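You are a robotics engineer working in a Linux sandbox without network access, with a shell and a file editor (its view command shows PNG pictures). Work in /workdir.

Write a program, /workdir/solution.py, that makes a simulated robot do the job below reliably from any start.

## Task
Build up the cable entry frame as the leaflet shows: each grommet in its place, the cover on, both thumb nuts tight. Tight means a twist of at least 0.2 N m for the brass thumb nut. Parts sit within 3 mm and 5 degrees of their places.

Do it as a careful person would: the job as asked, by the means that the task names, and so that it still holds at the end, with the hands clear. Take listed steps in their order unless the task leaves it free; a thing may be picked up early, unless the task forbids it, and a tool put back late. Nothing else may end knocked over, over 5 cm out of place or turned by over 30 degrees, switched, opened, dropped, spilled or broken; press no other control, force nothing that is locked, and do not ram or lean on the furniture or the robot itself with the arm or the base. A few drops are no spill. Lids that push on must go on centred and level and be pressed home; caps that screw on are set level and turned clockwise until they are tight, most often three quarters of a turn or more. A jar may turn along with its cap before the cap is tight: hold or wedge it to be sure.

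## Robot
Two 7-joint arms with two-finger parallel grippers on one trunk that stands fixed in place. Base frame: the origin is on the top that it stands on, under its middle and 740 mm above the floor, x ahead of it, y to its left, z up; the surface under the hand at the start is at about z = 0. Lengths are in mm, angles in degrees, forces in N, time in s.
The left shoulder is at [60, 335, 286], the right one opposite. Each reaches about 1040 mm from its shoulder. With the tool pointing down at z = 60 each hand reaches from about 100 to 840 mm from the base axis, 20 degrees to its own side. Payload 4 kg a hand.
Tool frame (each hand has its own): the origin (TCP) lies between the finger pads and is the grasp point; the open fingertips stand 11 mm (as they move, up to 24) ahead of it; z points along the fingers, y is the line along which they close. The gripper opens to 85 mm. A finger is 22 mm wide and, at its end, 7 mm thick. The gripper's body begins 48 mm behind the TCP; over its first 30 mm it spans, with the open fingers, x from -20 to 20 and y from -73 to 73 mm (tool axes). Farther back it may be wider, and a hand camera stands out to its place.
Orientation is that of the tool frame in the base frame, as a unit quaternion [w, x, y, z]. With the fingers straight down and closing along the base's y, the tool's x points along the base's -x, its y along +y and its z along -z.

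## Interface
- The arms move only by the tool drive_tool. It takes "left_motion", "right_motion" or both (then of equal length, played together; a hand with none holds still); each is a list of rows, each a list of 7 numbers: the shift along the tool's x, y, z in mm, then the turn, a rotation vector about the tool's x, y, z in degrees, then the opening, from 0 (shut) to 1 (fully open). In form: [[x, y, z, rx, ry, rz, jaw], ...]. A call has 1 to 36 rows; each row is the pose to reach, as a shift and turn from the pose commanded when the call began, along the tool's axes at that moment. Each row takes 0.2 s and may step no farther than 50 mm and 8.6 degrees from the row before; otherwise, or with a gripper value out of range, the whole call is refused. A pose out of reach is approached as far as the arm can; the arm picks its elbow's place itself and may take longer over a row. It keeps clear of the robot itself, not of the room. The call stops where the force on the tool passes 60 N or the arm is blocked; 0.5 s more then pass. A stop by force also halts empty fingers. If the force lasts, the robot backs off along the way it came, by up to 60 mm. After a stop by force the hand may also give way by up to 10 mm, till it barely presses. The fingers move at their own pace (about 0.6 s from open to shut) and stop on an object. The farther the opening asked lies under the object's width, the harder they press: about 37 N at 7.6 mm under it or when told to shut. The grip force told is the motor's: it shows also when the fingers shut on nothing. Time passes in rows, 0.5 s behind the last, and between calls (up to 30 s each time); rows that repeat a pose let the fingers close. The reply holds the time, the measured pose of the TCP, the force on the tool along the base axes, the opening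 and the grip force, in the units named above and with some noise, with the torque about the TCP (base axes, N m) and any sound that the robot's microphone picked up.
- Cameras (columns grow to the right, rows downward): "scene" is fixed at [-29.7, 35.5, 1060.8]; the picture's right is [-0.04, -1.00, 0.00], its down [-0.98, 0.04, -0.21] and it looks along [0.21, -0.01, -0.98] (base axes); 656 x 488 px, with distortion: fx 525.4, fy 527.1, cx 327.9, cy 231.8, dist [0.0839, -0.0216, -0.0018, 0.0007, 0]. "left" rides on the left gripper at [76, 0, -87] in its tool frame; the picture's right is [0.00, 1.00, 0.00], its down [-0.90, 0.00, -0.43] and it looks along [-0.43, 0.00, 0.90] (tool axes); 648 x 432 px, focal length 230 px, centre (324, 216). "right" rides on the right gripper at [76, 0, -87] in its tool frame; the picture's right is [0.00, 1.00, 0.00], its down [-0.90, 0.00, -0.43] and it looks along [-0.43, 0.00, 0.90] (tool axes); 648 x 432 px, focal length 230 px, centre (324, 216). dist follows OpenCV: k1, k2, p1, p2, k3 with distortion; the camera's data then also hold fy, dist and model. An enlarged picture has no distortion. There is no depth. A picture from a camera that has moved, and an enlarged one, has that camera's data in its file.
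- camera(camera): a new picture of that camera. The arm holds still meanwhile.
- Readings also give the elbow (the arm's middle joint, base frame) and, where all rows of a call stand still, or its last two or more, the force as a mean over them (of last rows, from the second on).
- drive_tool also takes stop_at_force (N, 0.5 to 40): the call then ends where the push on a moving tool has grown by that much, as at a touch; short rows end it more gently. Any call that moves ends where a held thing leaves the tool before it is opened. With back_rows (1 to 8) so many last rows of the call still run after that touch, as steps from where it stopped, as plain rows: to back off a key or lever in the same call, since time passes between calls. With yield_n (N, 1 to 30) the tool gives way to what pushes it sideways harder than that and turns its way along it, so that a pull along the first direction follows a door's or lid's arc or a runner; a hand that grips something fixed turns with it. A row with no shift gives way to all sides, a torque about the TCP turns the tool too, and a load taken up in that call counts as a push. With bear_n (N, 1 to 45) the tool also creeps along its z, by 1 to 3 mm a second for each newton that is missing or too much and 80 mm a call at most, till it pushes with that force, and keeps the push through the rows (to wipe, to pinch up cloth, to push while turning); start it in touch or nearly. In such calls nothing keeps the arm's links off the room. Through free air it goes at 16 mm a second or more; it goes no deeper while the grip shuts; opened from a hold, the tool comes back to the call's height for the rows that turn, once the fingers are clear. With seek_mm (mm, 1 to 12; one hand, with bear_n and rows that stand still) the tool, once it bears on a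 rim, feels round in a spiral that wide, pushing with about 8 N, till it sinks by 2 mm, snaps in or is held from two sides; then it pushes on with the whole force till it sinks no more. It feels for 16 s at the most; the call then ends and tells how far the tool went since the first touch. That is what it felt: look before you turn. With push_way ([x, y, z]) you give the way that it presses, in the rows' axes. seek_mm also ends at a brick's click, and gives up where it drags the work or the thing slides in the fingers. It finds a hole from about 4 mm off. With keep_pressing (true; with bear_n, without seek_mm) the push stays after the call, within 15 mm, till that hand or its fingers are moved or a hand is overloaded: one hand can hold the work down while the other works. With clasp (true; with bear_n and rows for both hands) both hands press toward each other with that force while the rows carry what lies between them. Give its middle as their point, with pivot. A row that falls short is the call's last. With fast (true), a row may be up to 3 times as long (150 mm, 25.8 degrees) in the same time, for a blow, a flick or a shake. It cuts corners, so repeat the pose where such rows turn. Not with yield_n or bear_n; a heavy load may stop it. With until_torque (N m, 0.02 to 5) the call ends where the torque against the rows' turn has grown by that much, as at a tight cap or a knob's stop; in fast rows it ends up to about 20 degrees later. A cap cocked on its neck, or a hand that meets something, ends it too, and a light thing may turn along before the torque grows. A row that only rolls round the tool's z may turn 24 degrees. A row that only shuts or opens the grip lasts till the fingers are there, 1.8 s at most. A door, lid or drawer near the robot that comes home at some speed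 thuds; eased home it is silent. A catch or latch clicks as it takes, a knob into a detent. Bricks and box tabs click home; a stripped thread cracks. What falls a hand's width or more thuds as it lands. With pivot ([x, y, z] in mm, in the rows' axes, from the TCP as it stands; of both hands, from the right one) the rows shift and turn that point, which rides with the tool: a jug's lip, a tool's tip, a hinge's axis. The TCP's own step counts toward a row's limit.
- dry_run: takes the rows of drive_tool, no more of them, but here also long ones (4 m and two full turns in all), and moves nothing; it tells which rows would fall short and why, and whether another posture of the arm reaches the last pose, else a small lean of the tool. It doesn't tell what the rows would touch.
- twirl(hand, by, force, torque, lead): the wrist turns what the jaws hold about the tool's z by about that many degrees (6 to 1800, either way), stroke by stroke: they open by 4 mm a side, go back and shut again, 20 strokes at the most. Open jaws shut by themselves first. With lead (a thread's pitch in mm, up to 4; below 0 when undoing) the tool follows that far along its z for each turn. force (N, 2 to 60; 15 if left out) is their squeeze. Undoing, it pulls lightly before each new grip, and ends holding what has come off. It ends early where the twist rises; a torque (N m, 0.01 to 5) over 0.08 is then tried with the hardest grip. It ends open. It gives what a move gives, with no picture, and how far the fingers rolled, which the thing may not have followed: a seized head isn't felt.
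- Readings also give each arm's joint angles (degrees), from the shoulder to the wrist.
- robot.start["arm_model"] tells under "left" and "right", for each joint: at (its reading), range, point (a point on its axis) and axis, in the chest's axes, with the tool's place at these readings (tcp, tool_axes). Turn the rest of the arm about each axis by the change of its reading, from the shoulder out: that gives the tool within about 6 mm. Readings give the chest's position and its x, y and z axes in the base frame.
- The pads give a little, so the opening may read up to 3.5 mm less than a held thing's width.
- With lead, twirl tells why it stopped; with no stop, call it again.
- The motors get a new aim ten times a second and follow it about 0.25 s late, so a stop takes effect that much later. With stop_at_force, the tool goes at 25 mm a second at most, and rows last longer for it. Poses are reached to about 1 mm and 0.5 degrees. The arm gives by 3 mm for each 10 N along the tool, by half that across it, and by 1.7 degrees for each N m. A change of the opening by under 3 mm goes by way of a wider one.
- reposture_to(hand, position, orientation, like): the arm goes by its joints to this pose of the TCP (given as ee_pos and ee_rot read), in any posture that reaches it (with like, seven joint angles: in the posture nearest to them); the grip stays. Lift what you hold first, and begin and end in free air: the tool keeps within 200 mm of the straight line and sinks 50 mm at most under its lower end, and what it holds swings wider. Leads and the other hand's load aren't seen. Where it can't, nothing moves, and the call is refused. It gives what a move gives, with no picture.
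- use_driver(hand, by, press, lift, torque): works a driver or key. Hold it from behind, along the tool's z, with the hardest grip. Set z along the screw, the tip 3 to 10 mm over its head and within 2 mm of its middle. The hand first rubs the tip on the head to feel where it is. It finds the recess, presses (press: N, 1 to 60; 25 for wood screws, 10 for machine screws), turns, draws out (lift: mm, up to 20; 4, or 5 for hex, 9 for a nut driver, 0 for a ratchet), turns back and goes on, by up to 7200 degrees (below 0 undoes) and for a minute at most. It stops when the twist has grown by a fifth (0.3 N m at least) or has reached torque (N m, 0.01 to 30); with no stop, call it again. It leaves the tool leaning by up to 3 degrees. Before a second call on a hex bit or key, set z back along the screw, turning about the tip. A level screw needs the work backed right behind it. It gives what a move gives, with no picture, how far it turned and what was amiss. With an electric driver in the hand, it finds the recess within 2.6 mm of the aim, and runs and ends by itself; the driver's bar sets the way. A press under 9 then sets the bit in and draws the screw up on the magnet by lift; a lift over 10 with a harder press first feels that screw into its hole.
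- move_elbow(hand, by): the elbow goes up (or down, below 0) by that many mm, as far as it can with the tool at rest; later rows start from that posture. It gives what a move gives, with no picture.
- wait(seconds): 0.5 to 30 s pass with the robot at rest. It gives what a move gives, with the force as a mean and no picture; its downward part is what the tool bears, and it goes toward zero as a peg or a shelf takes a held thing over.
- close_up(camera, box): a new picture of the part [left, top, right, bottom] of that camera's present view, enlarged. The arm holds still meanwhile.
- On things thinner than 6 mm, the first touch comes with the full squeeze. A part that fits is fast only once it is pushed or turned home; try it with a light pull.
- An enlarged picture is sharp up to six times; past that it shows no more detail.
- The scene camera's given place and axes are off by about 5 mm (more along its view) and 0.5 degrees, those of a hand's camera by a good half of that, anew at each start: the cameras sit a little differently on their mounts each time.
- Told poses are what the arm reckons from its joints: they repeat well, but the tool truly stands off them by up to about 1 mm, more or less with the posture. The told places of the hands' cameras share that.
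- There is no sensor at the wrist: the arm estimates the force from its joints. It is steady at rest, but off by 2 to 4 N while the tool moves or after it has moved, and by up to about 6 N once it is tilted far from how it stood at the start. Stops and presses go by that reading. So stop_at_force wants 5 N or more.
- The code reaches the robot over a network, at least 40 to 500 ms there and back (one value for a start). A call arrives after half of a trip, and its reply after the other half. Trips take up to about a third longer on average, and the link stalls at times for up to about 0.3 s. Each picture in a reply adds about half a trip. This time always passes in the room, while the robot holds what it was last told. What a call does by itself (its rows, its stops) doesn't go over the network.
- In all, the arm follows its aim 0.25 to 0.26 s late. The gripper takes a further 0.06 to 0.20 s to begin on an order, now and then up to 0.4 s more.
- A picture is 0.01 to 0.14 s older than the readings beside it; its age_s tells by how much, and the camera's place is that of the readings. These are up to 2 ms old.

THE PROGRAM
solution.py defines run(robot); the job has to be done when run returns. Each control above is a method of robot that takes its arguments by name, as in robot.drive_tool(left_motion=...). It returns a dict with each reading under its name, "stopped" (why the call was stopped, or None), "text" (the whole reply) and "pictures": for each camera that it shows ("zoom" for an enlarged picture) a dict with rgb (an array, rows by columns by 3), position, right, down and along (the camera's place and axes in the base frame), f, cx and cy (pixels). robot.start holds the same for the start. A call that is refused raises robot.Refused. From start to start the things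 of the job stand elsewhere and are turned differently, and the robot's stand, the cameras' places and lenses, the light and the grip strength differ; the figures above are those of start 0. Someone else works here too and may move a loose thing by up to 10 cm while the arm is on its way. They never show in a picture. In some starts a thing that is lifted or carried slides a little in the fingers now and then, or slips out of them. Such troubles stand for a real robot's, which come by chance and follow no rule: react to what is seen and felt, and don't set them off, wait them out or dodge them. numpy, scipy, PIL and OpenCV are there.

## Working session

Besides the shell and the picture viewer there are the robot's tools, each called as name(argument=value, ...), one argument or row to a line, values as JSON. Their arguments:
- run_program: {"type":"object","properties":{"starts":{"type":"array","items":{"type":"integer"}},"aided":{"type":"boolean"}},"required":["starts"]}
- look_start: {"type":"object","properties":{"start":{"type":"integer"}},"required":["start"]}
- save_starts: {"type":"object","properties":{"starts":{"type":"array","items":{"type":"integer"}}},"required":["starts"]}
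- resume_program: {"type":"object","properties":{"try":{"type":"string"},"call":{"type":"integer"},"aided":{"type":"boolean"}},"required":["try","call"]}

Start 0 reads:
time_s: 0.0
left_ee_pos: [436.6, 144.3, 305.3]
left_ee_rot: [0.0, 0.0, 1.0, 0.0]
left_force: [0.0, 0.0, 0.0]
left_torque: [0.0, 0.0, 0.0]
left_opening: 85.0
left_grasp_force: 0.0
left_joint angles: [2.6, 18.8, -32.5, 87.3, 10.3, 76.8, 143.9]
left_elbow: [193.1, 329.9, 684.8]
right_ee_pos: [434.8, -149.2, 318.5]
right_ee_rot: [0.0, 0.0, 1.0, 0.0]
right_force: [0.0, 0.0, 0.0]
right_torque: [0.0, 0.0, 0.0]
right_opening: 85.0
right_grasp_force: 0.0
right_joint angles: [-3.6, 19.5, -41.1, 85.8, 12.9, 79.5, 141.8]
right_elbow: [196.1, -346.0, 684.0]
chest position: [0.2, 0.1, 285.9]
chest axes: [[1.0, -0.0002, 0.0], [0.0002, 1.0, 0.0], [0.0, 0.0, 1.0]]
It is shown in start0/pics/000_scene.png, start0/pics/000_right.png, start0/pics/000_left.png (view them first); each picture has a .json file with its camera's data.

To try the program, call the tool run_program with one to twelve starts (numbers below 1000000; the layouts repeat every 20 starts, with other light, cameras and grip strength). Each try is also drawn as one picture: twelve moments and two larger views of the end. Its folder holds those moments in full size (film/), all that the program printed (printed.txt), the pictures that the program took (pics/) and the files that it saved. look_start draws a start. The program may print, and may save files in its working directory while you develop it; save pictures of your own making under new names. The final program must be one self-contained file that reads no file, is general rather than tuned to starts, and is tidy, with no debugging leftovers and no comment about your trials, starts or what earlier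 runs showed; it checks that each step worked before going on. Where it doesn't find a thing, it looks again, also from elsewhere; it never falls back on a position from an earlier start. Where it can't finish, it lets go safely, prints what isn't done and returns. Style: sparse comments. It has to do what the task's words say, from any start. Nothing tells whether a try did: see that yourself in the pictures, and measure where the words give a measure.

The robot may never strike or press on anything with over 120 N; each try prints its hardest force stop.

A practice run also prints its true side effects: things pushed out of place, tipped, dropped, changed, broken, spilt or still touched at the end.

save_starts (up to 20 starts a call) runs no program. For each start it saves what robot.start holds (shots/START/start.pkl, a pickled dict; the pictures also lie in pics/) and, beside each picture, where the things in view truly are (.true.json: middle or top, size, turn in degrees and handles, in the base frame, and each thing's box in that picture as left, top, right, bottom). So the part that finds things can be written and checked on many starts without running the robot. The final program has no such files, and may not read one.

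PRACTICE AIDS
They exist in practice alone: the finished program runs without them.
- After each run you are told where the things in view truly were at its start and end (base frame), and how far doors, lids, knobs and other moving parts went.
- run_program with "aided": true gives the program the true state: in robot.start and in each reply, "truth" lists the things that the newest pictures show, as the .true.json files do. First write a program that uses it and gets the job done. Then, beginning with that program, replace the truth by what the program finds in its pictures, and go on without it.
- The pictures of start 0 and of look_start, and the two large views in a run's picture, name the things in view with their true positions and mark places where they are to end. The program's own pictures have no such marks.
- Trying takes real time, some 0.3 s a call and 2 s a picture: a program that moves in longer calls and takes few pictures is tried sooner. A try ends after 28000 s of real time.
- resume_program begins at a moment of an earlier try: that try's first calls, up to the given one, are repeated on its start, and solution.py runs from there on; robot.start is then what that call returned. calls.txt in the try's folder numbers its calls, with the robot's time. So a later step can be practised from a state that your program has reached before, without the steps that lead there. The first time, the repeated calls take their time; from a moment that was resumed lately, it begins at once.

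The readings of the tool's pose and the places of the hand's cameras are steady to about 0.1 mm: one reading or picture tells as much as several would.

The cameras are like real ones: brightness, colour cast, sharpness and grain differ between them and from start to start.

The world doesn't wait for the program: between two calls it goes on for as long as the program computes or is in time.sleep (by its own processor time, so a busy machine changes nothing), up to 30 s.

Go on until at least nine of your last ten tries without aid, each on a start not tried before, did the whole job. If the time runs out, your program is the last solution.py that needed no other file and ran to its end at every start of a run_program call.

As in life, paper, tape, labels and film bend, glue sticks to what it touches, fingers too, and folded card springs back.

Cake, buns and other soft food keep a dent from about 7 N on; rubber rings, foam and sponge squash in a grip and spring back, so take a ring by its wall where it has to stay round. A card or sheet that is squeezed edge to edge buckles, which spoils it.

```bash
cd /workdir; ls -laR . | head -50; cat start0/pics/*.json; nproc; free -g; python3 -c "import cv2, numpy, scipy; print(cv2.__version__, numpy.__version__, scipy.__version__)"
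```

```text
.:
total 16
drwxr-xr-x  4 agent agent 4096 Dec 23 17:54 .
drwxr-xr-x 22 root  root  4096 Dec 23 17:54 ..
drwxr-xr-x  2 agent agent 4096 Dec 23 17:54 pics
drwxr-xr-x  3 agent agent 4096 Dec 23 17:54 start0

./pics:
total 8
drwxr-xr-x 2 agent agent 4096 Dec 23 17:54 .
drwxr-xr-x 4 agent agent 4096 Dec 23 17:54 ..

./start0:
total 12
drwxr-xr-x 3 agent agent 4096 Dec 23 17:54 .
drwxr-xr-x 4 agent agent 4096 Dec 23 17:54 ..
drwxr-xr-x 2 agent agent 4096 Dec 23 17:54 pics

./start0/pics:
total 1180
drwxr-xr-x 2 agent agent   4096 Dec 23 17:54 .
drwxr-xr-x 3 agent agent   4096 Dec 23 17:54 ..
-rw-r--r-- 1 agent agent    192 Jan  1  1970 000_left.json
-rw-r--r-- 1 agent agent 383833 Jan  1  1970 000_left.png
-rw-r--r-- 1 agent agent    189 Jan  1  1970 000_right.json
-rw-r--r-- 1 agent agent 341558 Jan  1  1970 000_right.png
-rw-r--r-- 1 agent agent    272 Jan  1  1970 000_scene.json
-rw-r--r-- 1 agent agent 454917 Jan  1  1970 000_scene.png
{"position": [360.1, 144.3, 391.7], "right": [0.0016, 1.0, 0.0008], "down": [0.9026, -0.0018, 0.4304], "along": [0.4304, 0.0001, -0.9026], "f": 229.9, "cx": 324.0, "cy": 216.0, "age_s": 0.077}{"position": [359.6, -149.4, 405.3], "right": [0.0006, 1.0, 0.0009], "down": [0.9028, -0.0009, 0.43], "along": [0.43, 0.0005, -0.9028], "f": 229.9, "cx": 324.0, "cy": 216.0, "age_s": 0.093}{"position": [-29.7, 35.5, 1060.8], "right": [-0.0442, -0.999, 0.0], "down": [-0.9767, 0.0432, -0.21], "along": [0.2098, -0.0093, -0.9777], "f": 525.4, "cx": 327.9, "cy": 231.8, "fy": 527.1, "dist": [0.0839, -0.0216, -0.0018, 0.0007, 0], "model": "radial", "age_s": 0.088}2
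               total        used        free      shared  buff/cache   available
Mem:               3           0           3           0           0           3
Swap:              0           0           0
4.12.0 2.3.5 1.16.1
```

View /workdir/start0/pics/000_scene.png

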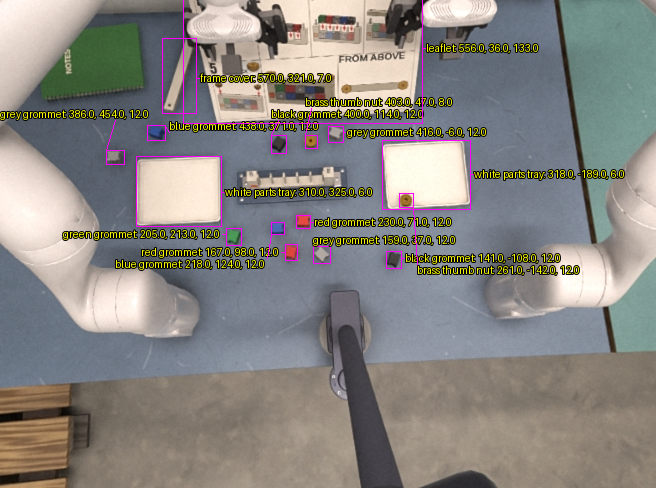

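View /workdir/start0/pics/000_right.png

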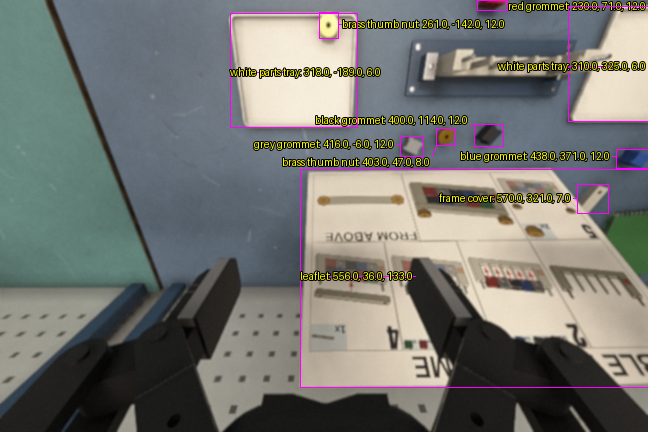

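View /workdir/start0/pics/000_left.png

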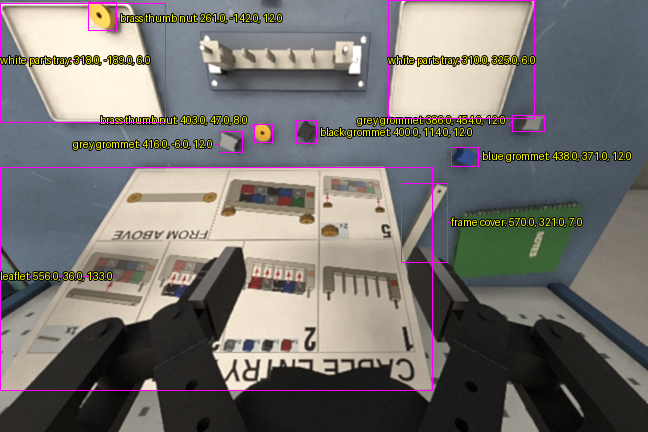

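save_starts(
  starts=[0,1,2,3,4,5,6,7,8,9,10,11,12,13,14,15,16,17,18,19],
)

```text
shots/0: start.pkl, pics/000_scene.true.json, pics/000_right.true.json, pics/000_left.true.json
shots/1: start.pkl, pics/000_scene.true.json, pics/000_right.true.json, pics/000_left.true.json
shots/2: start.pkl, pics/000_scene.true.json, pics/000_right.true.json, pics/000_left.true.json
shots/3: start.pkl, pics/000_scene.true.json, pics/000_right.true.json, pics/000_left.true.json
shots/4: start.pkl, pics/000_scene.true.json, pics/000_right.true.json, pics/000_left.true.json
shots/5: start.pkl, pics/000_scene.true.json, pics/000_right.true.json, pics/000_left.true.json
shots/6: start.pkl, pics/000_scene.true.json, pics/000_right.true.json, pics/000_left.true.json
shots/7: start.pkl, pics/000_scene.true.json, pics/000_right.true.json, pics/000_left.true.json
shots/8: start.pkl, pics/000_scene.true.json, pics/000_right.true.json, pics/000_left.true.json
shots/9: start.pkl, pics/000_scene.true.json, pics/000_right.true.json, pics/000_left.true.json
shots/10: start.pkl, pics/000_scene.true.json, pics/000_right.true.json, pics/000_left.true.json
shots/11: start.pkl, pics/000_scene.true.json, pics/000_right.true.json, pics/000_left.true.json
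shots/12: start.pkl, pics/000_scene.true.json, pics/000_right.true.json, pics/000_left.true.json
shots/13: start.pkl, pics/000_scene.true.json, pics/000_right.true.json, pics/000_left.true.json
shots/14: start.pkl, pics/000_scene.true.json, pics/000_right.true.json, pics/000_left.true.json
shots/15: start.pkl, pics/000_scene.true.json, pics/000_right.true.json, pics/000_left.true.json
shots/16: start.pkl, pics/000_scene.true.json, pics/000_right.true.json, pics/000_left.true.json
shots/17: start.pkl, pics/000_scene.true.json, pics/000_right.true.json, pics/000_left.true.json
shots/18: start.pkl, pics/000_scene.true.json, pics/000_right.true.json, pics/000_left.true.json
shots/19: start.pkl, pics/000_scene.true.json, pics/000_right.true.json, pics/000_left.true.json
```

```bash
cd /workdir; ls -la shots/0 shots/0/pics; cat shots/0/pics/000_scene.true.json; python3 -c "
import pickle
s=pickle.load(open('shots/0/start.pkl','rb'))
for k,v in s.items():
    if k=='pictures':
        for c,p in v.items(): print(c,{a:(b if a!='rgb' else b.shape) for a,b in p.items()})
    else: print(k,v)
"
```

```text
shots/0:
total 2596
drwxr-xr-x  3 agent agent    4096 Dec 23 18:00 .
drwxr-xr-x 22 agent agent    4096 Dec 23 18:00 ..
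drwxr-xr-x  2 agent agent    4096 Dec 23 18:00 pics
-rw-r--r--  1 agent agent 2644704 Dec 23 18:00 start.pkl

shots/0/pics:
total 1180
drwxr-xr-x 2 agent agent   4096 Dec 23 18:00 .
drwxr-xr-x 3 agent agent   4096 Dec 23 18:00 ..
-rw-r--r-- 1 agent agent    192 Jan  1  1970 000_left.json
-rw-r--r-- 1 agent agent 380951 Jan  1  1970 000_left.png
-rw-r--r-- 1 agent agent   2523 Jan  1  1970 000_left.true.json
-rw-r--r-- 1 agent agent    189 Jan  1  1970 000_right.json
-rw-r--r-- 1 agent agent 333825 Jan  1  1970 000_right.png
-rw-r--r-- 1 agent agent   2527 Jan  1  1970 000_right.true.json
-rw-r--r-- 1 agent agent    272 Jan  1  1970 000_scene.json
-rw-r--r-- 1 agent agent 452396 Jan  1  1970 000_scene.png
-rw-r--r-- 1 agent agent   2708 Jan  1  1970 000_scene.true.json
{"time_s": 0.0, "things": [{"name": "grey grommet", "centre": [416.0, -6.0, 12.0], "size": [25.0, 20.0, 23.0], "yaw": -115.0, "tilt": 0, "foot_top_z": [0.0, 23.0], "box": [328, 126, 343, 142]}, {"name": "blue grommet", "centre": [438.0, 371.0, 12.0], "size": [25.0, 20.0, 23.0], "yaw": -111.0, "tilt": 0, "foot_top_z": [0.0, 23.0], "box": [147, 125, 165, 140]}, {"name": "black grommet", "centre": [400.0, 114.0, 12.0], "size": [25.0, 20.0, 23.0], "yaw": -34.0, "tilt": 0, "foot_top_z": [0.0, 23.0], "box": [271, 135, 286, 153]}, {"name": "grey grommet", "centre": [159.0, 37.0, 12.0], "size": [25.0, 20.0, 23.0], "yaw": 43.0, "tilt": 0, "foot_top_z": [0.0, 23.0], "box": [313, 246, 330, 263]}, {"name": "red grommet", "centre": [230.0, 71.0, 12.0], "size": [25.0, 20.0, 23.0], "yaw": 86.0, "tilt": 0, "foot_top_z": [0.0, 23.0], "box": [296, 215, 310, 228]}, {"name": "green grommet", "centre": [205.0, 213.0, 12.0], "size": [25.0, 20.0, 23.0], "yaw": -19.0, "tilt": 0, "foot_top_z": [0.0, 23.0], "box": [226, 228, 241, 245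]}, {"name": "red grommet", "centre": [167.0, 98.0, 12.0], "size": [25.0, 20.0, 23.0], "yaw": 165.0, "tilt": 0, "foot_top_z": [0.0, 23.0], "box": [285, 244, 297, 260]}, {"name": "grey grommet", "centre": [386.0, 454.0, 12.0], "size": [25.0, 20.0, 23.0], "yaw": 87.0, "tilt": 0, "foot_top_z": [0.0, 23.0], "box": [106, 150, 124, 164]}, {"name": "blue grommet", "centre": [218.0, 124.0, 12.0], "size": [25.0, 20.0, 23.0], "yaw": 89.0, "tilt": 0, "foot_top_z": [0.0, 23.0], "box": [271, 222, 284, 234]}, {"name": "black grommet", "centre": [141.0, -108.0, 12.0], "size": [25.0, 20.0, 23.0], "yaw": 157.0, "tilt": 0, "foot_top_z": [0.0, 23.0], "box": [386, 251, 401, 268]}, {"name": "frame cover", "centre": [570.0, 321.0, 7.0], "size": [170.0, 20.0, 13.0], "yaw": 163.0, "tilt": 0, "foot_top_z": [0.0, 13.0], "box": [162, 38, 196, 113]}, {"name": "brass thumb nut", "centre": [403.0, 47.0, 8.0], "size": [26.0, 26.0, 15.0], "yaw": 91.0, "tilt": 0, "foot_top_z": [0.0, 15.0], "box": [305, 135, 317, 148]}, {"name": "brass thumb nut", "centre": [261.0, -142.0, 12.0], "size": [26.0, 26.0, 15.0], "yaw": -108.0, "tilt": 6, "foot_top_z": [3.0, 22.0], "box": [399, 193, 413, 207]}, {"name": "leaflet", "centre": [556.0, 36.0, 133.0], "size": [420.0, 193.0, 265.0], "yaw": -89.0, "tilt": 0, "foot_top_z": [0.0, 265.0], "box": [183, -28, 422, 123]}, {"name": "white parts tray", "centre": [318.0, -189.0, 6.0], "size": [170.0, 140.0, 11.0], "yaw": -90.0, "tilt": 0, "foot_top_z": [0.0, 11.0], "box": [382, 140, 470, 209]}, {"name": "white parts tray", "centre": [310.0, 325.0, 6.0], "size": [170.0, 140.0, 11.0], "yaw": -90.0, "tilt": 0, "foot_top_z": [0.0, 11.0], "box": [136, 156, 221, 226]}]}stopped None
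text time_s: 0.0
left_ee_pos: [436.6, 144.3, 305.3]
left_ee_rot: [0.0, 0.0, 1.0, 0.0]
left_force: [0.0, 0.0, 0.0]
left_torque: [0.0, 0.0, 0.0]
left_opening: 85.0
left_grasp_force: 0.0
left_joint angles: [2.6, 18.8, -32.5, 87.3, 10.3, 76.8, 143.9]
left_elbow: [193.1, 329.9, 684.8]
right_ee_pos: [434.8, -149.2, 318.5]
right_ee_rot: [0.0, 0.0, 1.0, 0.0]
right_force: [0.0, 0.0, 0.0]
right_torque: [0.0, 0.0, 0.0]
right_opening: 85.0
right_grasp_force: 0.0
right_joint angles: [-3.6, 19.5, -41.1, 85.8, 12.9, 79.5, 141.8]
right_elbow: [196.1, -346.0, 684.0]
chest position: [0.2, 0.1, 285.9]
chest axes: [[1.0, -0.0002, 0.0], [0.0002, 1.0, 0.0], [0.0, 0.0, 1.0]]
time_s 0.0
left_ee_pos [436.6, 144.3, 305.3]
left_ee_rot [0.0, 0.0, 1.0, 0.0]
left_force [0.0, 0.0, 0.0]
left_torque [0.0, 0.0, 0.0]
left_opening 85.0
left_grasp_force 0.0
left_joint angles [2.6, 18.8, -32.5, 87.3, 10.3, 76.8, 143.9]
left_elbow [193.1, 329.9, 684.8]
right_ee_pos [434.8, -149.2, 318.5]
right_ee_rot [0.0, 0.0, 1.0, 0.0]
right_force [0.0, 0.0, 0.0]
right_torque [0.0, 0.0, 0.0]
right_opening 85.0
right_grasp_force 0.0
right_joint angles [-3.6, 19.5, -41.1, 85.8, 12.9, 79.5, 141.8]
right_elbow [196.1, -346.0, 684.0]
chest position [0.2, 0.1, 285.9]
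chest axes [[1.0, -0.0002, 0.0], [0.0002, 1.0, 0.0], [0.0, 0.0, 1.0]]
scene {'position': array([ -29.7,   35.5, 1060.8]), 'right': array([-0.0442, -0.999 ,  0.    ]), 'down': array([-0.9767,  0.0432, -0.21  ]), 'along': array([ 0.2098, -0.0093, -0.9777]), 'f': 525.4, 'cx': 327.9, 'cy': 231.8, 'fy': 527.1, 'dist': array([ 0.0839, -0.0216, -0.0018,  0.0007,  0.    ]), 'model': 'radial', 'age_s': 0.088, 'rgb': (488, 656, 3)}
right {'position': array([ 359.6, -149.4,  405.3]), 'right': array([6.e-04, 1.e+00, 9.e-04]), 'down': array([ 9.028e-01, -9.000e-04,  4.300e-01]), 'along': array([ 4.300e-01,  5.000e-04, -9.028e-01]), 'f': 229.9, 'cx': 324.0, 'cy': 216.0, 'age_s': 0.093, 'rgb': (432, 648, 3)}
left {'position': array([360.1, 144.3, 391.7]), 'right': array([1.6e-03, 1.0e+00, 8.0e-04]), 'down': array([ 0.9026, -0.0018,  0.4304]), 'along': array([ 4.304e-01,  1.000e-04, -9.026e-01]), 'f': 229.9, 'cx': 324.0, 'cy': 216.0, 'age_s': 0.077, 'rgb': (432, 648, 3)}
arm_model {'left': {'at': [2.63, 18.85, -32.52, 87.28, 10.27, 76.82, 143.95], 'range': [[-175.0, 175.0], [-126.0, 126.0], [-175.0, 175.0], [2.0, 145.0], [-175.0, 175.0], [-117.0, 117.0], [-175.0, 175.0]], 'point': [[60.0, 330.0, -128.3], [60.2, 335.4, 0.0], [128.4, 338.6, 199.1], [192.8, 330.3, 399.3], [353.4, 205.5, 353.1], [436.6, 144.6, 329.1], [436.6, 144.3, 161.6]], 'axis': [[0.0, 0.0, -1.0], [0.0459, 0.9989, 0.0], [0.3227, -0.0148, 0.9464], [0.5469, 0.819, -0.1736], [0.787, -0.5737, -0.2271], [0.5891, 0.8081, 0.0], [0.0007, -0.0005, -1.0]], 'slides': [False, False, False, False, False, False, False], 'tcp': [436.7, 144.3, 19.6], 'tool_axes': [[-1.0, 0.0007, -0.0007], [0.0007, 1.0, -0.0005], [0.0007, -0.0005, -1.0]]}, 'right': {'at': [-3.63, 19.49, -41.12, 85.84, 12.93, 79.48, 141.81], 'range': [[-175.0, 175.0], [-126.0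, 126.0], [-175.0, 175.0], [2.0, 145.0], [-175.0, 175.0], [-117.0, 117.0], [-175.0, 175.0]], 'point': [[60.0, -330.0, -128.3], [59.7, -335.4, 0.0], [129.3, -346.2, 198.4], [195.7, -345.6, 398.1], [353.1, -213.8, 361.5], [434.8, -149.2, 342.2], [434.8, -149.1, 174.7]], 'axis': [[0.0, 0.0, 1.0], [0.0633, 0.998, 0.0], [-0.3329, 0.0211, -0.9427], [-0.571, 0.7911, 0.2194], [-0.7725, -0.6082, 0.1823], [-0.6187, 0.7856, -0.0006], [-0.0006, 0.0004, 1.0]], 'slides': [False, False, False, False, False, False, False], 'tcp': [434.9, -149.2, 32.7], 'tool_axes': [[-1.0, -0.0006, -0.0006], [-0.0006, 1.0, -0.0004], [0.0006, -0.0004, -1.0]]}}
```

```bash
cd /workdir; mkdir -p tmp; python3 -c "
import cv2,numpy as np
for g in range(4):
    ims=[cv2.imread(f'shots/{i}/pics/000_scene.png') for i in range(g*6,min(20,g*6+6))]
    ims=[cv2.resize(im,(656,488)) for im in ims]
    while len(ims)<6: ims.append(np.zeros_like(ims[0]))
    cv2.imwrite(f'tmp/m{g}.png',np.vstack([np.hstack(ims[:3]),np.hstack(ims[3:])]))
"
```

```text
(no output)
```

View /workdir/tmp/m0.png

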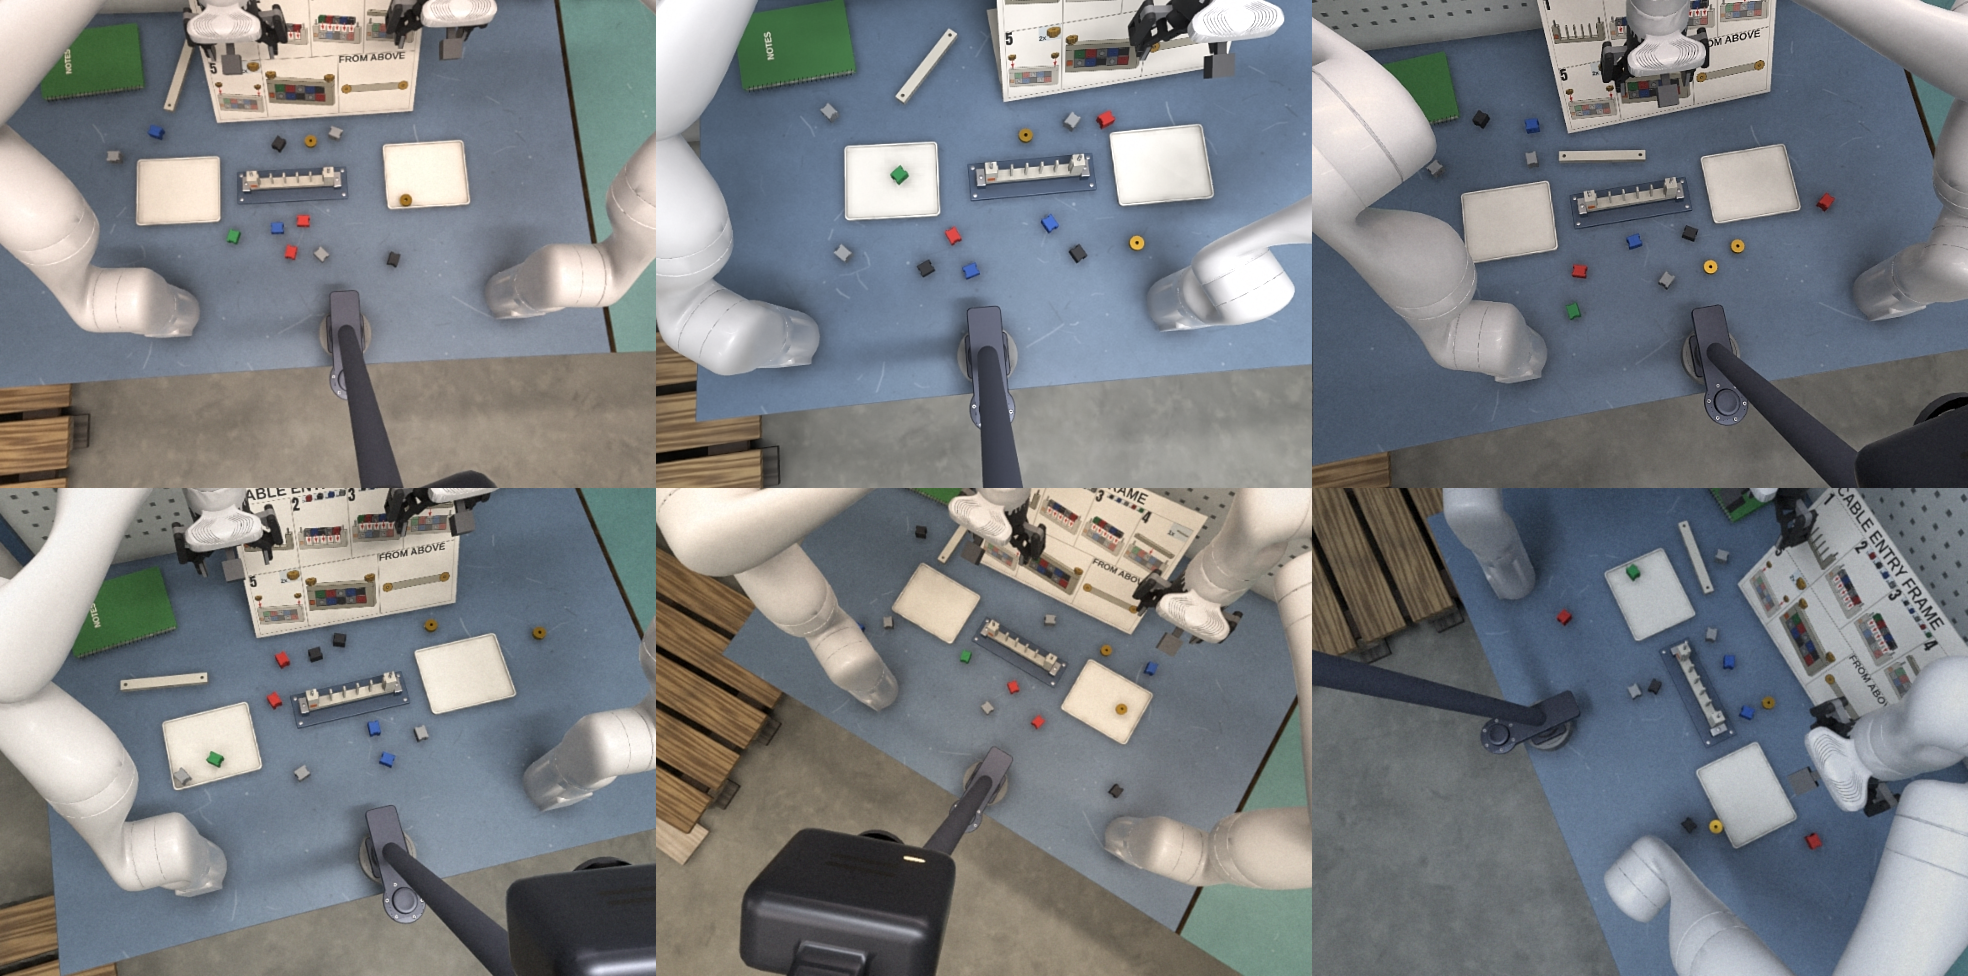

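View /workdir/tmp/m1.png

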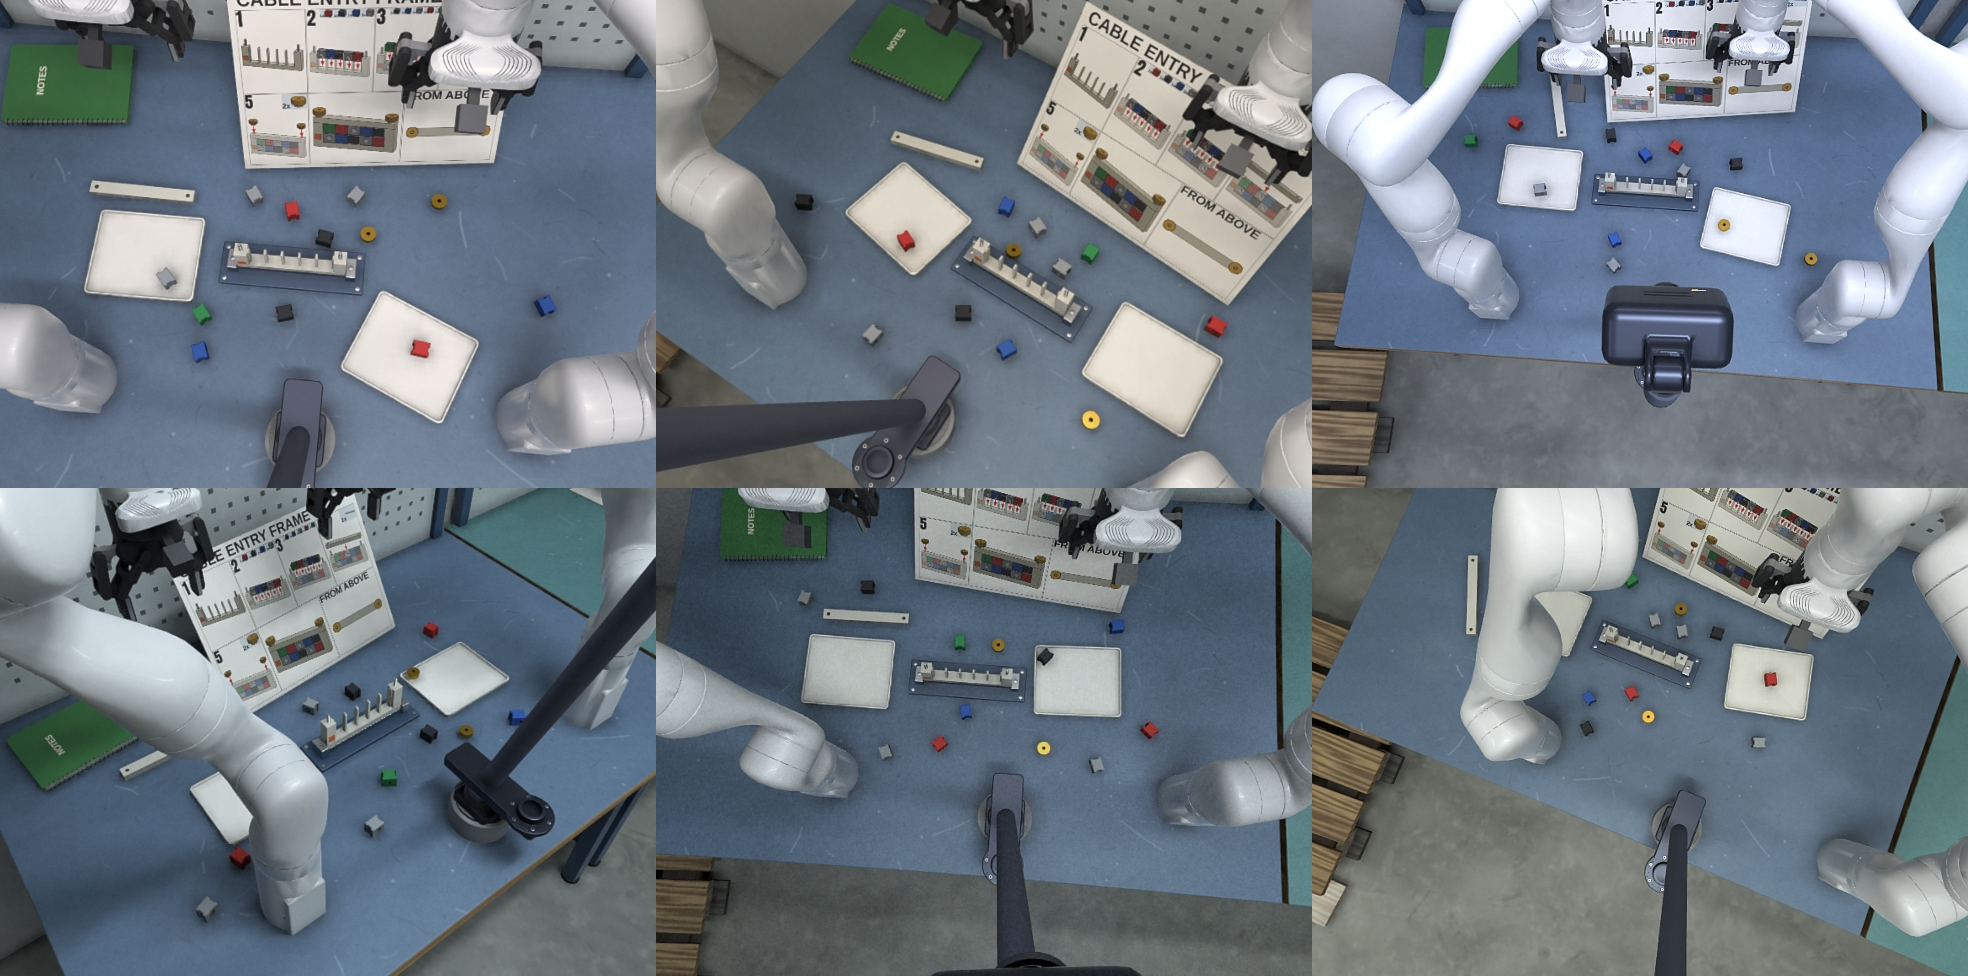

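View /workdir/tmp/m2.png

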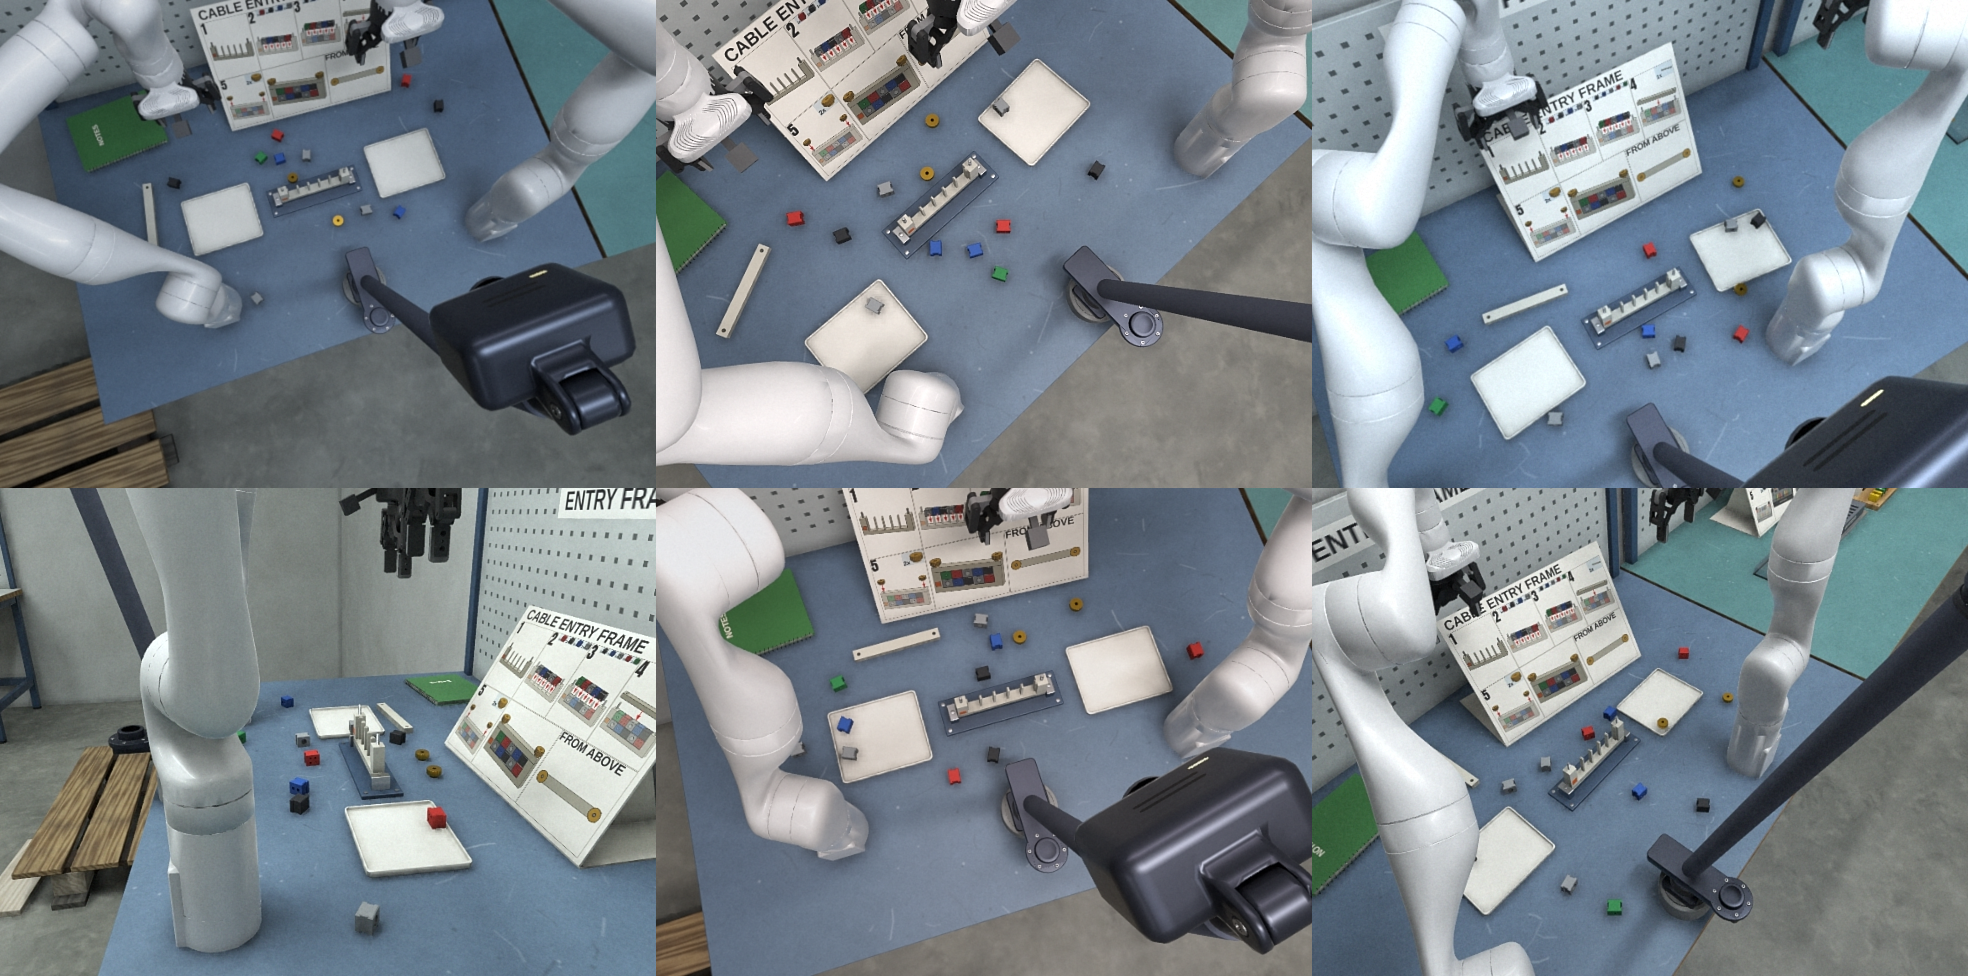

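```bash
cd /workdir; cat > tmp/truth.py <<'E'
import json,pickle,numpy as np
def truth(i):
    out={}
    for c in ['scene','left','right']:
        for t in json.load(open(f'/workdir/shots/{i}/pics/000_{c}.true.json'))['things']:
            out[(t['name'],tuple(t['centre']))]=t
    return list(out.values())
if __name__=='__main__':
  for i in range(20):
    s=pickle.load(open(f'shots/{i}/start.pkl','rb'))
    T=truth(i)
    print(i,len(T),'L',s['left_ee_pos'],s['left_ee_rot'],'R',s['right_ee_pos'],s['right_ee_rot'],'ch',s['chest position'], 'sh',s['arm_model']['left']['point'][1])
    print('   ','; '.join(f"{t['name'].replace(' grommet','').replace('brass thumb ','').replace('white parts ','').replace('frame ','')} {t['centre'][0]:.0f},{t['centre'][1]:.0f},{t['centre'][2]:.0f} y{t['yaw']:.0f}"+(f" T{t['tilt']}" if t['tilt'] else '') for t in T))
E
python3 tmp/truth.py
```

```text
0 16 L [436.6, 144.3, 305.3] [0.0, 0.0, 1.0, 0.0] R [434.8, -149.2, 318.5] [0.0, 0.0, 1.0, 0.0] ch [0.2, 0.1, 285.9] sh [60.2, 335.4, 0.0]
    grey 416,-6,12 y-115; blue 438,371,12 y-111; black 400,114,12 y-34; grey 159,37,12 y43; red 230,71,12 y86; green 205,213,12 y-19; red 167,98,12 y165; grey 386,454,12 y87; blue 218,124,12 y89; black 141,-108,12 y157; cover 570,321,7 y163; nut 403,47,8 y91; nut 261,-142,12 y-108 T6; leaflet 556,36,133 y-89; tray 318,-189,6 y-90; tray 310,325,6 y-90
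1 16 L [458.3, 38.6, 399.2] [0.0, 0.0, 1.0, 0.0] R [364.2, -281.0, 333.3] [0.001, 0.0, 1.0, 0.0] ch [-0.1, 0.1, 285.7] sh [62.9, 334.5, 0.0]
    grey 406,-194,12 y138; blue 146,15,12 y-73; black 158,93,12 y115; grey 197,235,12 y-134; red 404,-257,12 y112; green 332,129,16 y129; red 212,41,12 y-156; grey 463,249,12 y40; blue 218,-132,12 y28; black 160,-175,12 y-152; cover 544,65,7 y139; nut 388,-107,8 y-173; nut 170,-280,8 y-52; leaflet 572,-276,133 y-86; tray 310,-345,6 y-90; tray 325,144,6 y-92
2 16 L [399.2, 495.5, 344.7] [0.0, 0.0, 1.0, 0.0] R [373.6, 43.0, 325.6] [-0.001, 0.0, 1.0, 0.001] ch [-0.1, 0.1, 285.7] sh [61.4, 335.2, 0.0]
    grey 147,50,12 y-45; blue 499,257,12 y90; black 529,356,12 y-37; grey 437,451,12 y125; red 247,-277,12 y-48; green 119,227,12 y-170; red 190,206,12 y-106; grey 427,266,12 y2; blue 230,97,12 y99; black 228,-10,12 y-121; cover 414,130,7 y-99; nut 158,-35,8 y157; nut 189,-94,8 y177; leaflet 583,-14,133 y-87; tray 310,-145,6 y-90; tray 310,325,6 y-90
3 16 L [436.6, 144.6, 350.4] [0.0, 0.0, 1.0, 0.001] R [432.5, -154.8, 353.4] [0.0, -0.001, 1.0, 0.0] ch [-0.1, 0.2, 285.9] sh [60.0, 335.4, 0.0]
    grey 208,-126,12 y4; blue 173,-49,12 y-125; black 437,-19,12 y69; grey 230,335,16 y-150; red 421,103,12 y15; green 248,270,16 y-128; red 340,137,12 y-161; grey 184,115,12 y111; blue 238,-40,12 y-3; black 418,36,12 y95; cover 431,341,7 y-97; nut 425,-209,8 y-150; nut 357,-415,8 y-81; leaflet 572,-69,133 y-92; tray 310,-245,6 y-90; tray 280,273,6 y-89
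4 16 L [332.7, 175.4, 378.9] [0.0, 0.0, 1.0, 0.0] R [354.8, -125.1, 381.3] [0.0, 0.0, 1.0, 0.0] ch [0.1, 0.1, 285.7] sh [62.3, 334.8, 0.0]
    grey 152,86,12 y71; blue 157,448,12 y-1; black 444,451,12 y-67; grey 207,395,12 y36; red 226,59,12 y-127; green 232,193,12 y-168; red 184,-32,12 y-14; grey 412,67,12 y-64; blue 430,-195,12 y-173; black 138,-261,12 y170; cover 491,368,7 y179; nut 309,-182,12 y-9; nut 415,-84,8 y-142; leaflet 564,100,133 y-86; tray 310,-145,6 y-90; tray 310,325,6 y-90
5 16 L [453.6, 74.6, 350.5] [0.0, -0.001, 1.0, 0.0] R [355.2, -291.3, 382.6] [-0.001, -0.001, 1.0, -0.001] ch [0.0, -0.1, 285.9] sh [61.8, 335.1, 0.0]
    grey 191,-7,12 y-88; blue 396,-32,12 y61; black 234,-15,12 y39; grey 388,36,12 y-126; red 381,-423,12 y-90; green 297,231,16 y103; red 123,201,12 y25; grey 486,185,12 y-45; blue 381,-144,12 y-47; black 176,-297,12 y107; cover 435,209,7 y-96; nut 431,-144,8 y-54; nut 225,-321,10 y-108 T20; leaflet 604,-85,133 y-85; tray 305,-290,6 y-89; tray 310,175,6 y-90
6 16 L [402.7, 220.6, 367.3] [0.0, 0.002, 1.0, 0.0] R [347.6, -143.3, 398.2] [0.0, 0.0, 1.0, 0.0] ch [-0.1, 0.0, 285.8] sh [59.9, 335.4, 0.0]
    grey 390,-52,12 y-35; blue 113,165,12 y23; black 184,44,12 y106; grey 375,115,12 y-145; red 147,-168,16 y82; green 171,171,12 y38; red 355,50,12 y17; grey 222,234,16 y41; blue 232,-358,12 y26; black 312,-7,12 y79; cover 367,299,7 y-91; nut 393,-189,8 y-118; nut 325,-77,8 y-72; leaflet 546,-60,133 y-83; tray 260,275,6 y-90; tray 138,-153,6 y-114
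7 16 L [425.4, 174.9, 323.1] [0.0, 0.0, 1.0, 0.0] R [419.6, -188.5, 343.9] [0.001, 0.0, 1.0, 0.001] ch [-0.1, -0.0, 285.9] sh [59.9, 335.4, 0.0]
    grey 322,-50,12 y87; blue 368,86,12 y9; black 187,379,12 y-59; grey 363,21,12 y64; red 368,-297,12 y-88; green 370,-76,12 y179; red 221,190,16 y-115; grey 65,139,12 y-7; blue 159,-47,12 y-27; black 171,42,12 y123; cover 397,251,7 y103; nut 304,32,9 y-166 T11; nut 138,-206,8 y9; leaflet 530,-100,133 y-95; tray 263,216,6 y-100; tray 260,-245,6 y-90
8 16 L [348.3, 142.2, 397.4] [0.0, 0.0, 1.0, 0.0] R [442.0, -124.5, 312.0] [0.0, 0.0, 1.0, 0.0] ch [-0.0, -0.1, 285.7] sh [61.6, 335.1, 0.0]
    grey 361,-39,12 y150; blue 197,97,12 y29; black 435,126,12 y-166; grey 140,95,12 y-136; red 418,-19,12 y59; green 398,431,12 y-83; red 449,339,12 y63; grey 295,267,16 y-78; blue 394,46,12 y-140; black 387,-153,12 y-82; cover 508,251,7 y-167; nut 184,-314,8 y139; nut 244,-131,12 y-87; leaflet 593,-59,133 y-82; tray 248,-177,6 y-100; tray 327,270,6 y-91
9 16 L [325.5, 325.0, 391.3] [0.0, 0.0, 1.0, 0.0] R [376.2, -13.8, 357.6] [0.0, 0.001, 1.0, 0.0] ch [-0.0, -0.0, 285.6] sh [65.4, 329.9, 0.0]
    grey 361,83,12 y24; blue 360,200,12 y48; black 176,-51,12 y11; grey 81,154,12 y-86; red 392,-253,12 y8; green 142,73,12 y57; red 160,358,12 y-163; grey 116,440,12 y108; blue 109,-209,12 y-122; black 345,-6,12 y-175; cover 424,353,7 y-91; nut 313,-133,12 y90; nut 141,-110,8 y116; leaflet 531,11,133 y-85; tray 260,275,6 y-90; tray 260,-195,6 y-90
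10 16 L [369.6, 273.6, 384.8] [0.0, -0.001, 1.0, -0.001] R [360.3, -107.8, 366.8] [0.0, -0.001, 1.0, -0.001] ch [-0.1, 0.2, 285.8] sh [65.0, 328.1, 0.0]
    grey 112,-168,12 y-161; blue 196,89,12 y16; black 436,306,12 y-86; grey 106,235,12 y-155; red 187,-267,12 y-133; green 335,111,12 y-176; red 130,133,12 y-48; grey 401,427,12 y-14; blue 390,-197,12 y-80; black 317,-59,16 y141; cover 375,303,7 y-89; nut 335,35,8 y153; nut 136,-67,8 y-152; leaflet 539,-4,133 y-96; tray 276,-125,6 y-88; tray 260,325,6 y-90
11 16 L [490.3, 405.1, 338.6] [0.001, 0.001, 1.0, 0.001] R [375.5, -14.2, 347.3] [0.0, 0.0, 1.0, 0.0] ch [-0.0, -0.1, 285.6] sh [62.9, 334.5, 0.0]
    grey 221,-95,12 y-69; blue 200,386,12 y-131; black 116,245,12 y48; grey 381,136,12 y32; red 353,-72,16 y27; green 444,279,12 y-34; red 220,187,12 y52; grey 381,199,12 y-142; blue 177,265,12 y56; black 405,66,12 y95; cover 288,579,7 y-158; nut 426,157,8 y-91; nut 187,135,8 y47; leaflet 586,61,133 y-94; tray 350,-71,6 y-77; tray 310,425,6 y-90
12 16 L [389.6, 244.3, 297.4] [0.001, 0.002, 1.0, 0.0] R [352.6, -130.5, 378.6] [0.0, 0.0, 1.0, 0.0] ch [-0.0, 0.1, 285.8] sh [64.2, 326.7, 0.0]
    grey 351,32,12 y162; blue 143,-140,12 y-53; black 381,361,12 y59; grey 49,246,12 y-156; red 465,-273,12 y148; green 380,141,12 y-59; red 423,85,12 y-133; grey 172,-65,12 y-95; blue 363,97,12 y-89; black 374,-328,12 y163; cover 315,436,7 y-8; nut 168,8,8 y-153; nut 306,81,9 y-43 T10; tray 260,275,6 y-90; leaflet 561,-23,133 y-92; tray 260,-195,6 y-90
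13 16 L [471.5, 271.2, 342.7] [0.0, 0.0, 1.0, 0.0] R [374.2, -37.4, 355.3] [0.0, 0.0, 1.0, 0.0] ch [-0.1, -0.0, 285.8] sh [57.2, 334.6, 0.0]
    grey 370,-117,16 y-1; blue 202,103,12 y63; black 385,261,12 y-110; grey 249,300,16 y-161; red 200,36,12 y-132; green 140,99,12 y-150; red 466,303,12 y-122; grey 398,147,12 y66; blue 253,153,12 y-40; black 161,-163,12 y104; cover 427,451,7 y117; nut 369,71,8 y-99; nut 440,-5,8 y147; leaflet 585,8,133 y-89; tray 324,-159,6 y-85; tray 215,349,6 y-92
14 15 L [542.7, -19.7, 304.2] [0.0, 0.0, 1.0, 0.0] R [374.5, -567.5, 399.4] [-0.001, 0.001, 1.0, 0.001] ch [0.1, 0.0, 285.8] sh [62.8, 334.6, 0.0]
    grey 316,-367,16 y66; blue 371,234,12 y-84; black 154,-138,12 y-41; grey 152,-78,12 y169; red 111,-250,12 y115; green 277,300,12 y121; red 354,-189,12 y-7; grey 150,128,12 y59; blue 205,-98,12 y-118; black 297,-424,16 y103; cover 378,83,7 y82; nut 189,-303,10 y152 T20; nut 401,-446,8 y-162; leaflet 555,-179,133 y-88; notebook 555,310,7 y6
15 16 L [365.9, 87.0, 343.7] [0.0, 0.0, 1.0, 0.0] R [329.8, -181.5, 390.8] [0.0, 0.0, 1.0, 0.0] ch [-0.0, 0.1, 285.9] sh [62.2, 334.9, 0.0]
    grey 222,-363,12 y59; blue 194,417,12 y-64; black 395,149,12 y-46; grey 319,213,16 y-91; red 366,-173,16 y90; green 78,203,12 y-127; red 213,79,12 y-175; grey 206,171,12 y-173; blue 179,-33,12 y136; black 174,-90,12 y-127; cover 420,278,7 y-83; nut 419,63,8 y126; nut 417,-9,8 y141; leaflet 591,-84,133 y-86; tray 310,-195,6 y-90; tray 310,275,6 y-90
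16 16 L [474.9, 426.6, 383.5] [-0.001, 0.001, 1.0, 0.0] R [369.1, -73.5, 324.1] [0.001, 0.0, 1.0, 0.0] ch [0.0, 0.1, 285.7] sh [62.5, 334.8, 0.0]
    grey 379,-20,12 y-114; blue 246,281,16 y147; black 273,6,12 y88; grey 225,375,12 y94; red 203,-395,12 y0; green 330,276,12 y-81; red 97,112,12 y-5; grey 191,285,16 y67; blue 329,-36,12 y176; black 115,31,12 y155; cover 378,150,7 y-89; nut 360,-209,8 y23; nut 325,-83,8 y-24; leaflet 517,-46,133 y-93; notebook 505,410,7 y6; tray 210,-245,6 y-90
17 16 L [542.5, -29.9, 332.4] [0.0, 0.001, 1.0, 0.0] R [370.9, -460.0, 380.8] [0.0, 0.0, 1.0, 0.0] ch [-0.1, -0.0, 286.0] sh [62.9, 334.6, 0.0]
    grey 394,-43,12 y135; blue 193,-112,12 y85; black 358,201,16 y14; grey 415,44,12 y57; red 357,-512,12 y-143; green 83,103,12 y-142; red 379,-162,12 y-121; grey 174,122,12 y-78; blue 377,-238,12 y94; black 71,-166,12 y-146; cover 562,84,7 y-178; nut 261,-288,12 y35; nut 185,-450,8 y35; leaflet 566,-248,133 y-98; tray 310,-345,6 y-90; tray 319,163,6 y-92
18 16 L [453.5, 75.4, 384.8] [0.0, 0.001, 1.0, -0.001] R [494.9, -433.0, 316.2] [0.001, 0.0, 1.0, 0.0] ch [0.1, 0.2, 285.8] sh [62.2, 334.9, 0.0]
    grey 218,-129,12 y6; blue 387,-76,12 y-46; black 383,-140,12 y62; grey 88,82,12 y-171; red 304,-420,12 y46; green 212,263,12 y-20; red 577,107,12 y67; grey 303,246,16 y-4; blue 158,-185,12 y105; black 261,-332,12 y90; cover 493,181,7 y-17; nut 226,-41,8 y143; nut 341,-291,12 y-45; leaflet 549,-165,133 y-87; tray 338,-280,6 y-82; tray 297,194,6 y-91
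19 15 L [456.2, -57.0, 399.4] [0.0, 0.001, 1.0, 0.001] R [403.7, -427.7, 297.0] [0.0, 0.0, 1.0, 0.0] ch [0.0, -0.1, 285.7] sh [63.8, 333.8, 0.0]
    grey 166,-358,12 y-95; blue 429,232,12 y25; black 259,219,16 y-15; grey 442,177,12 y-155; red 233,16,12 y-56; green 85,200,12 y179; red 207,-133,12 y-153; grey 406,97,12 y-37; blue 411,-224,12 y16; black 294,-435,12 y-135; cover 413,-72,7 y79; nut 140,-248,8 y1; nut 287,-406,8 y-91; tray 310,-294,6 y-90; leaflet 568,-134,133 y-94
```

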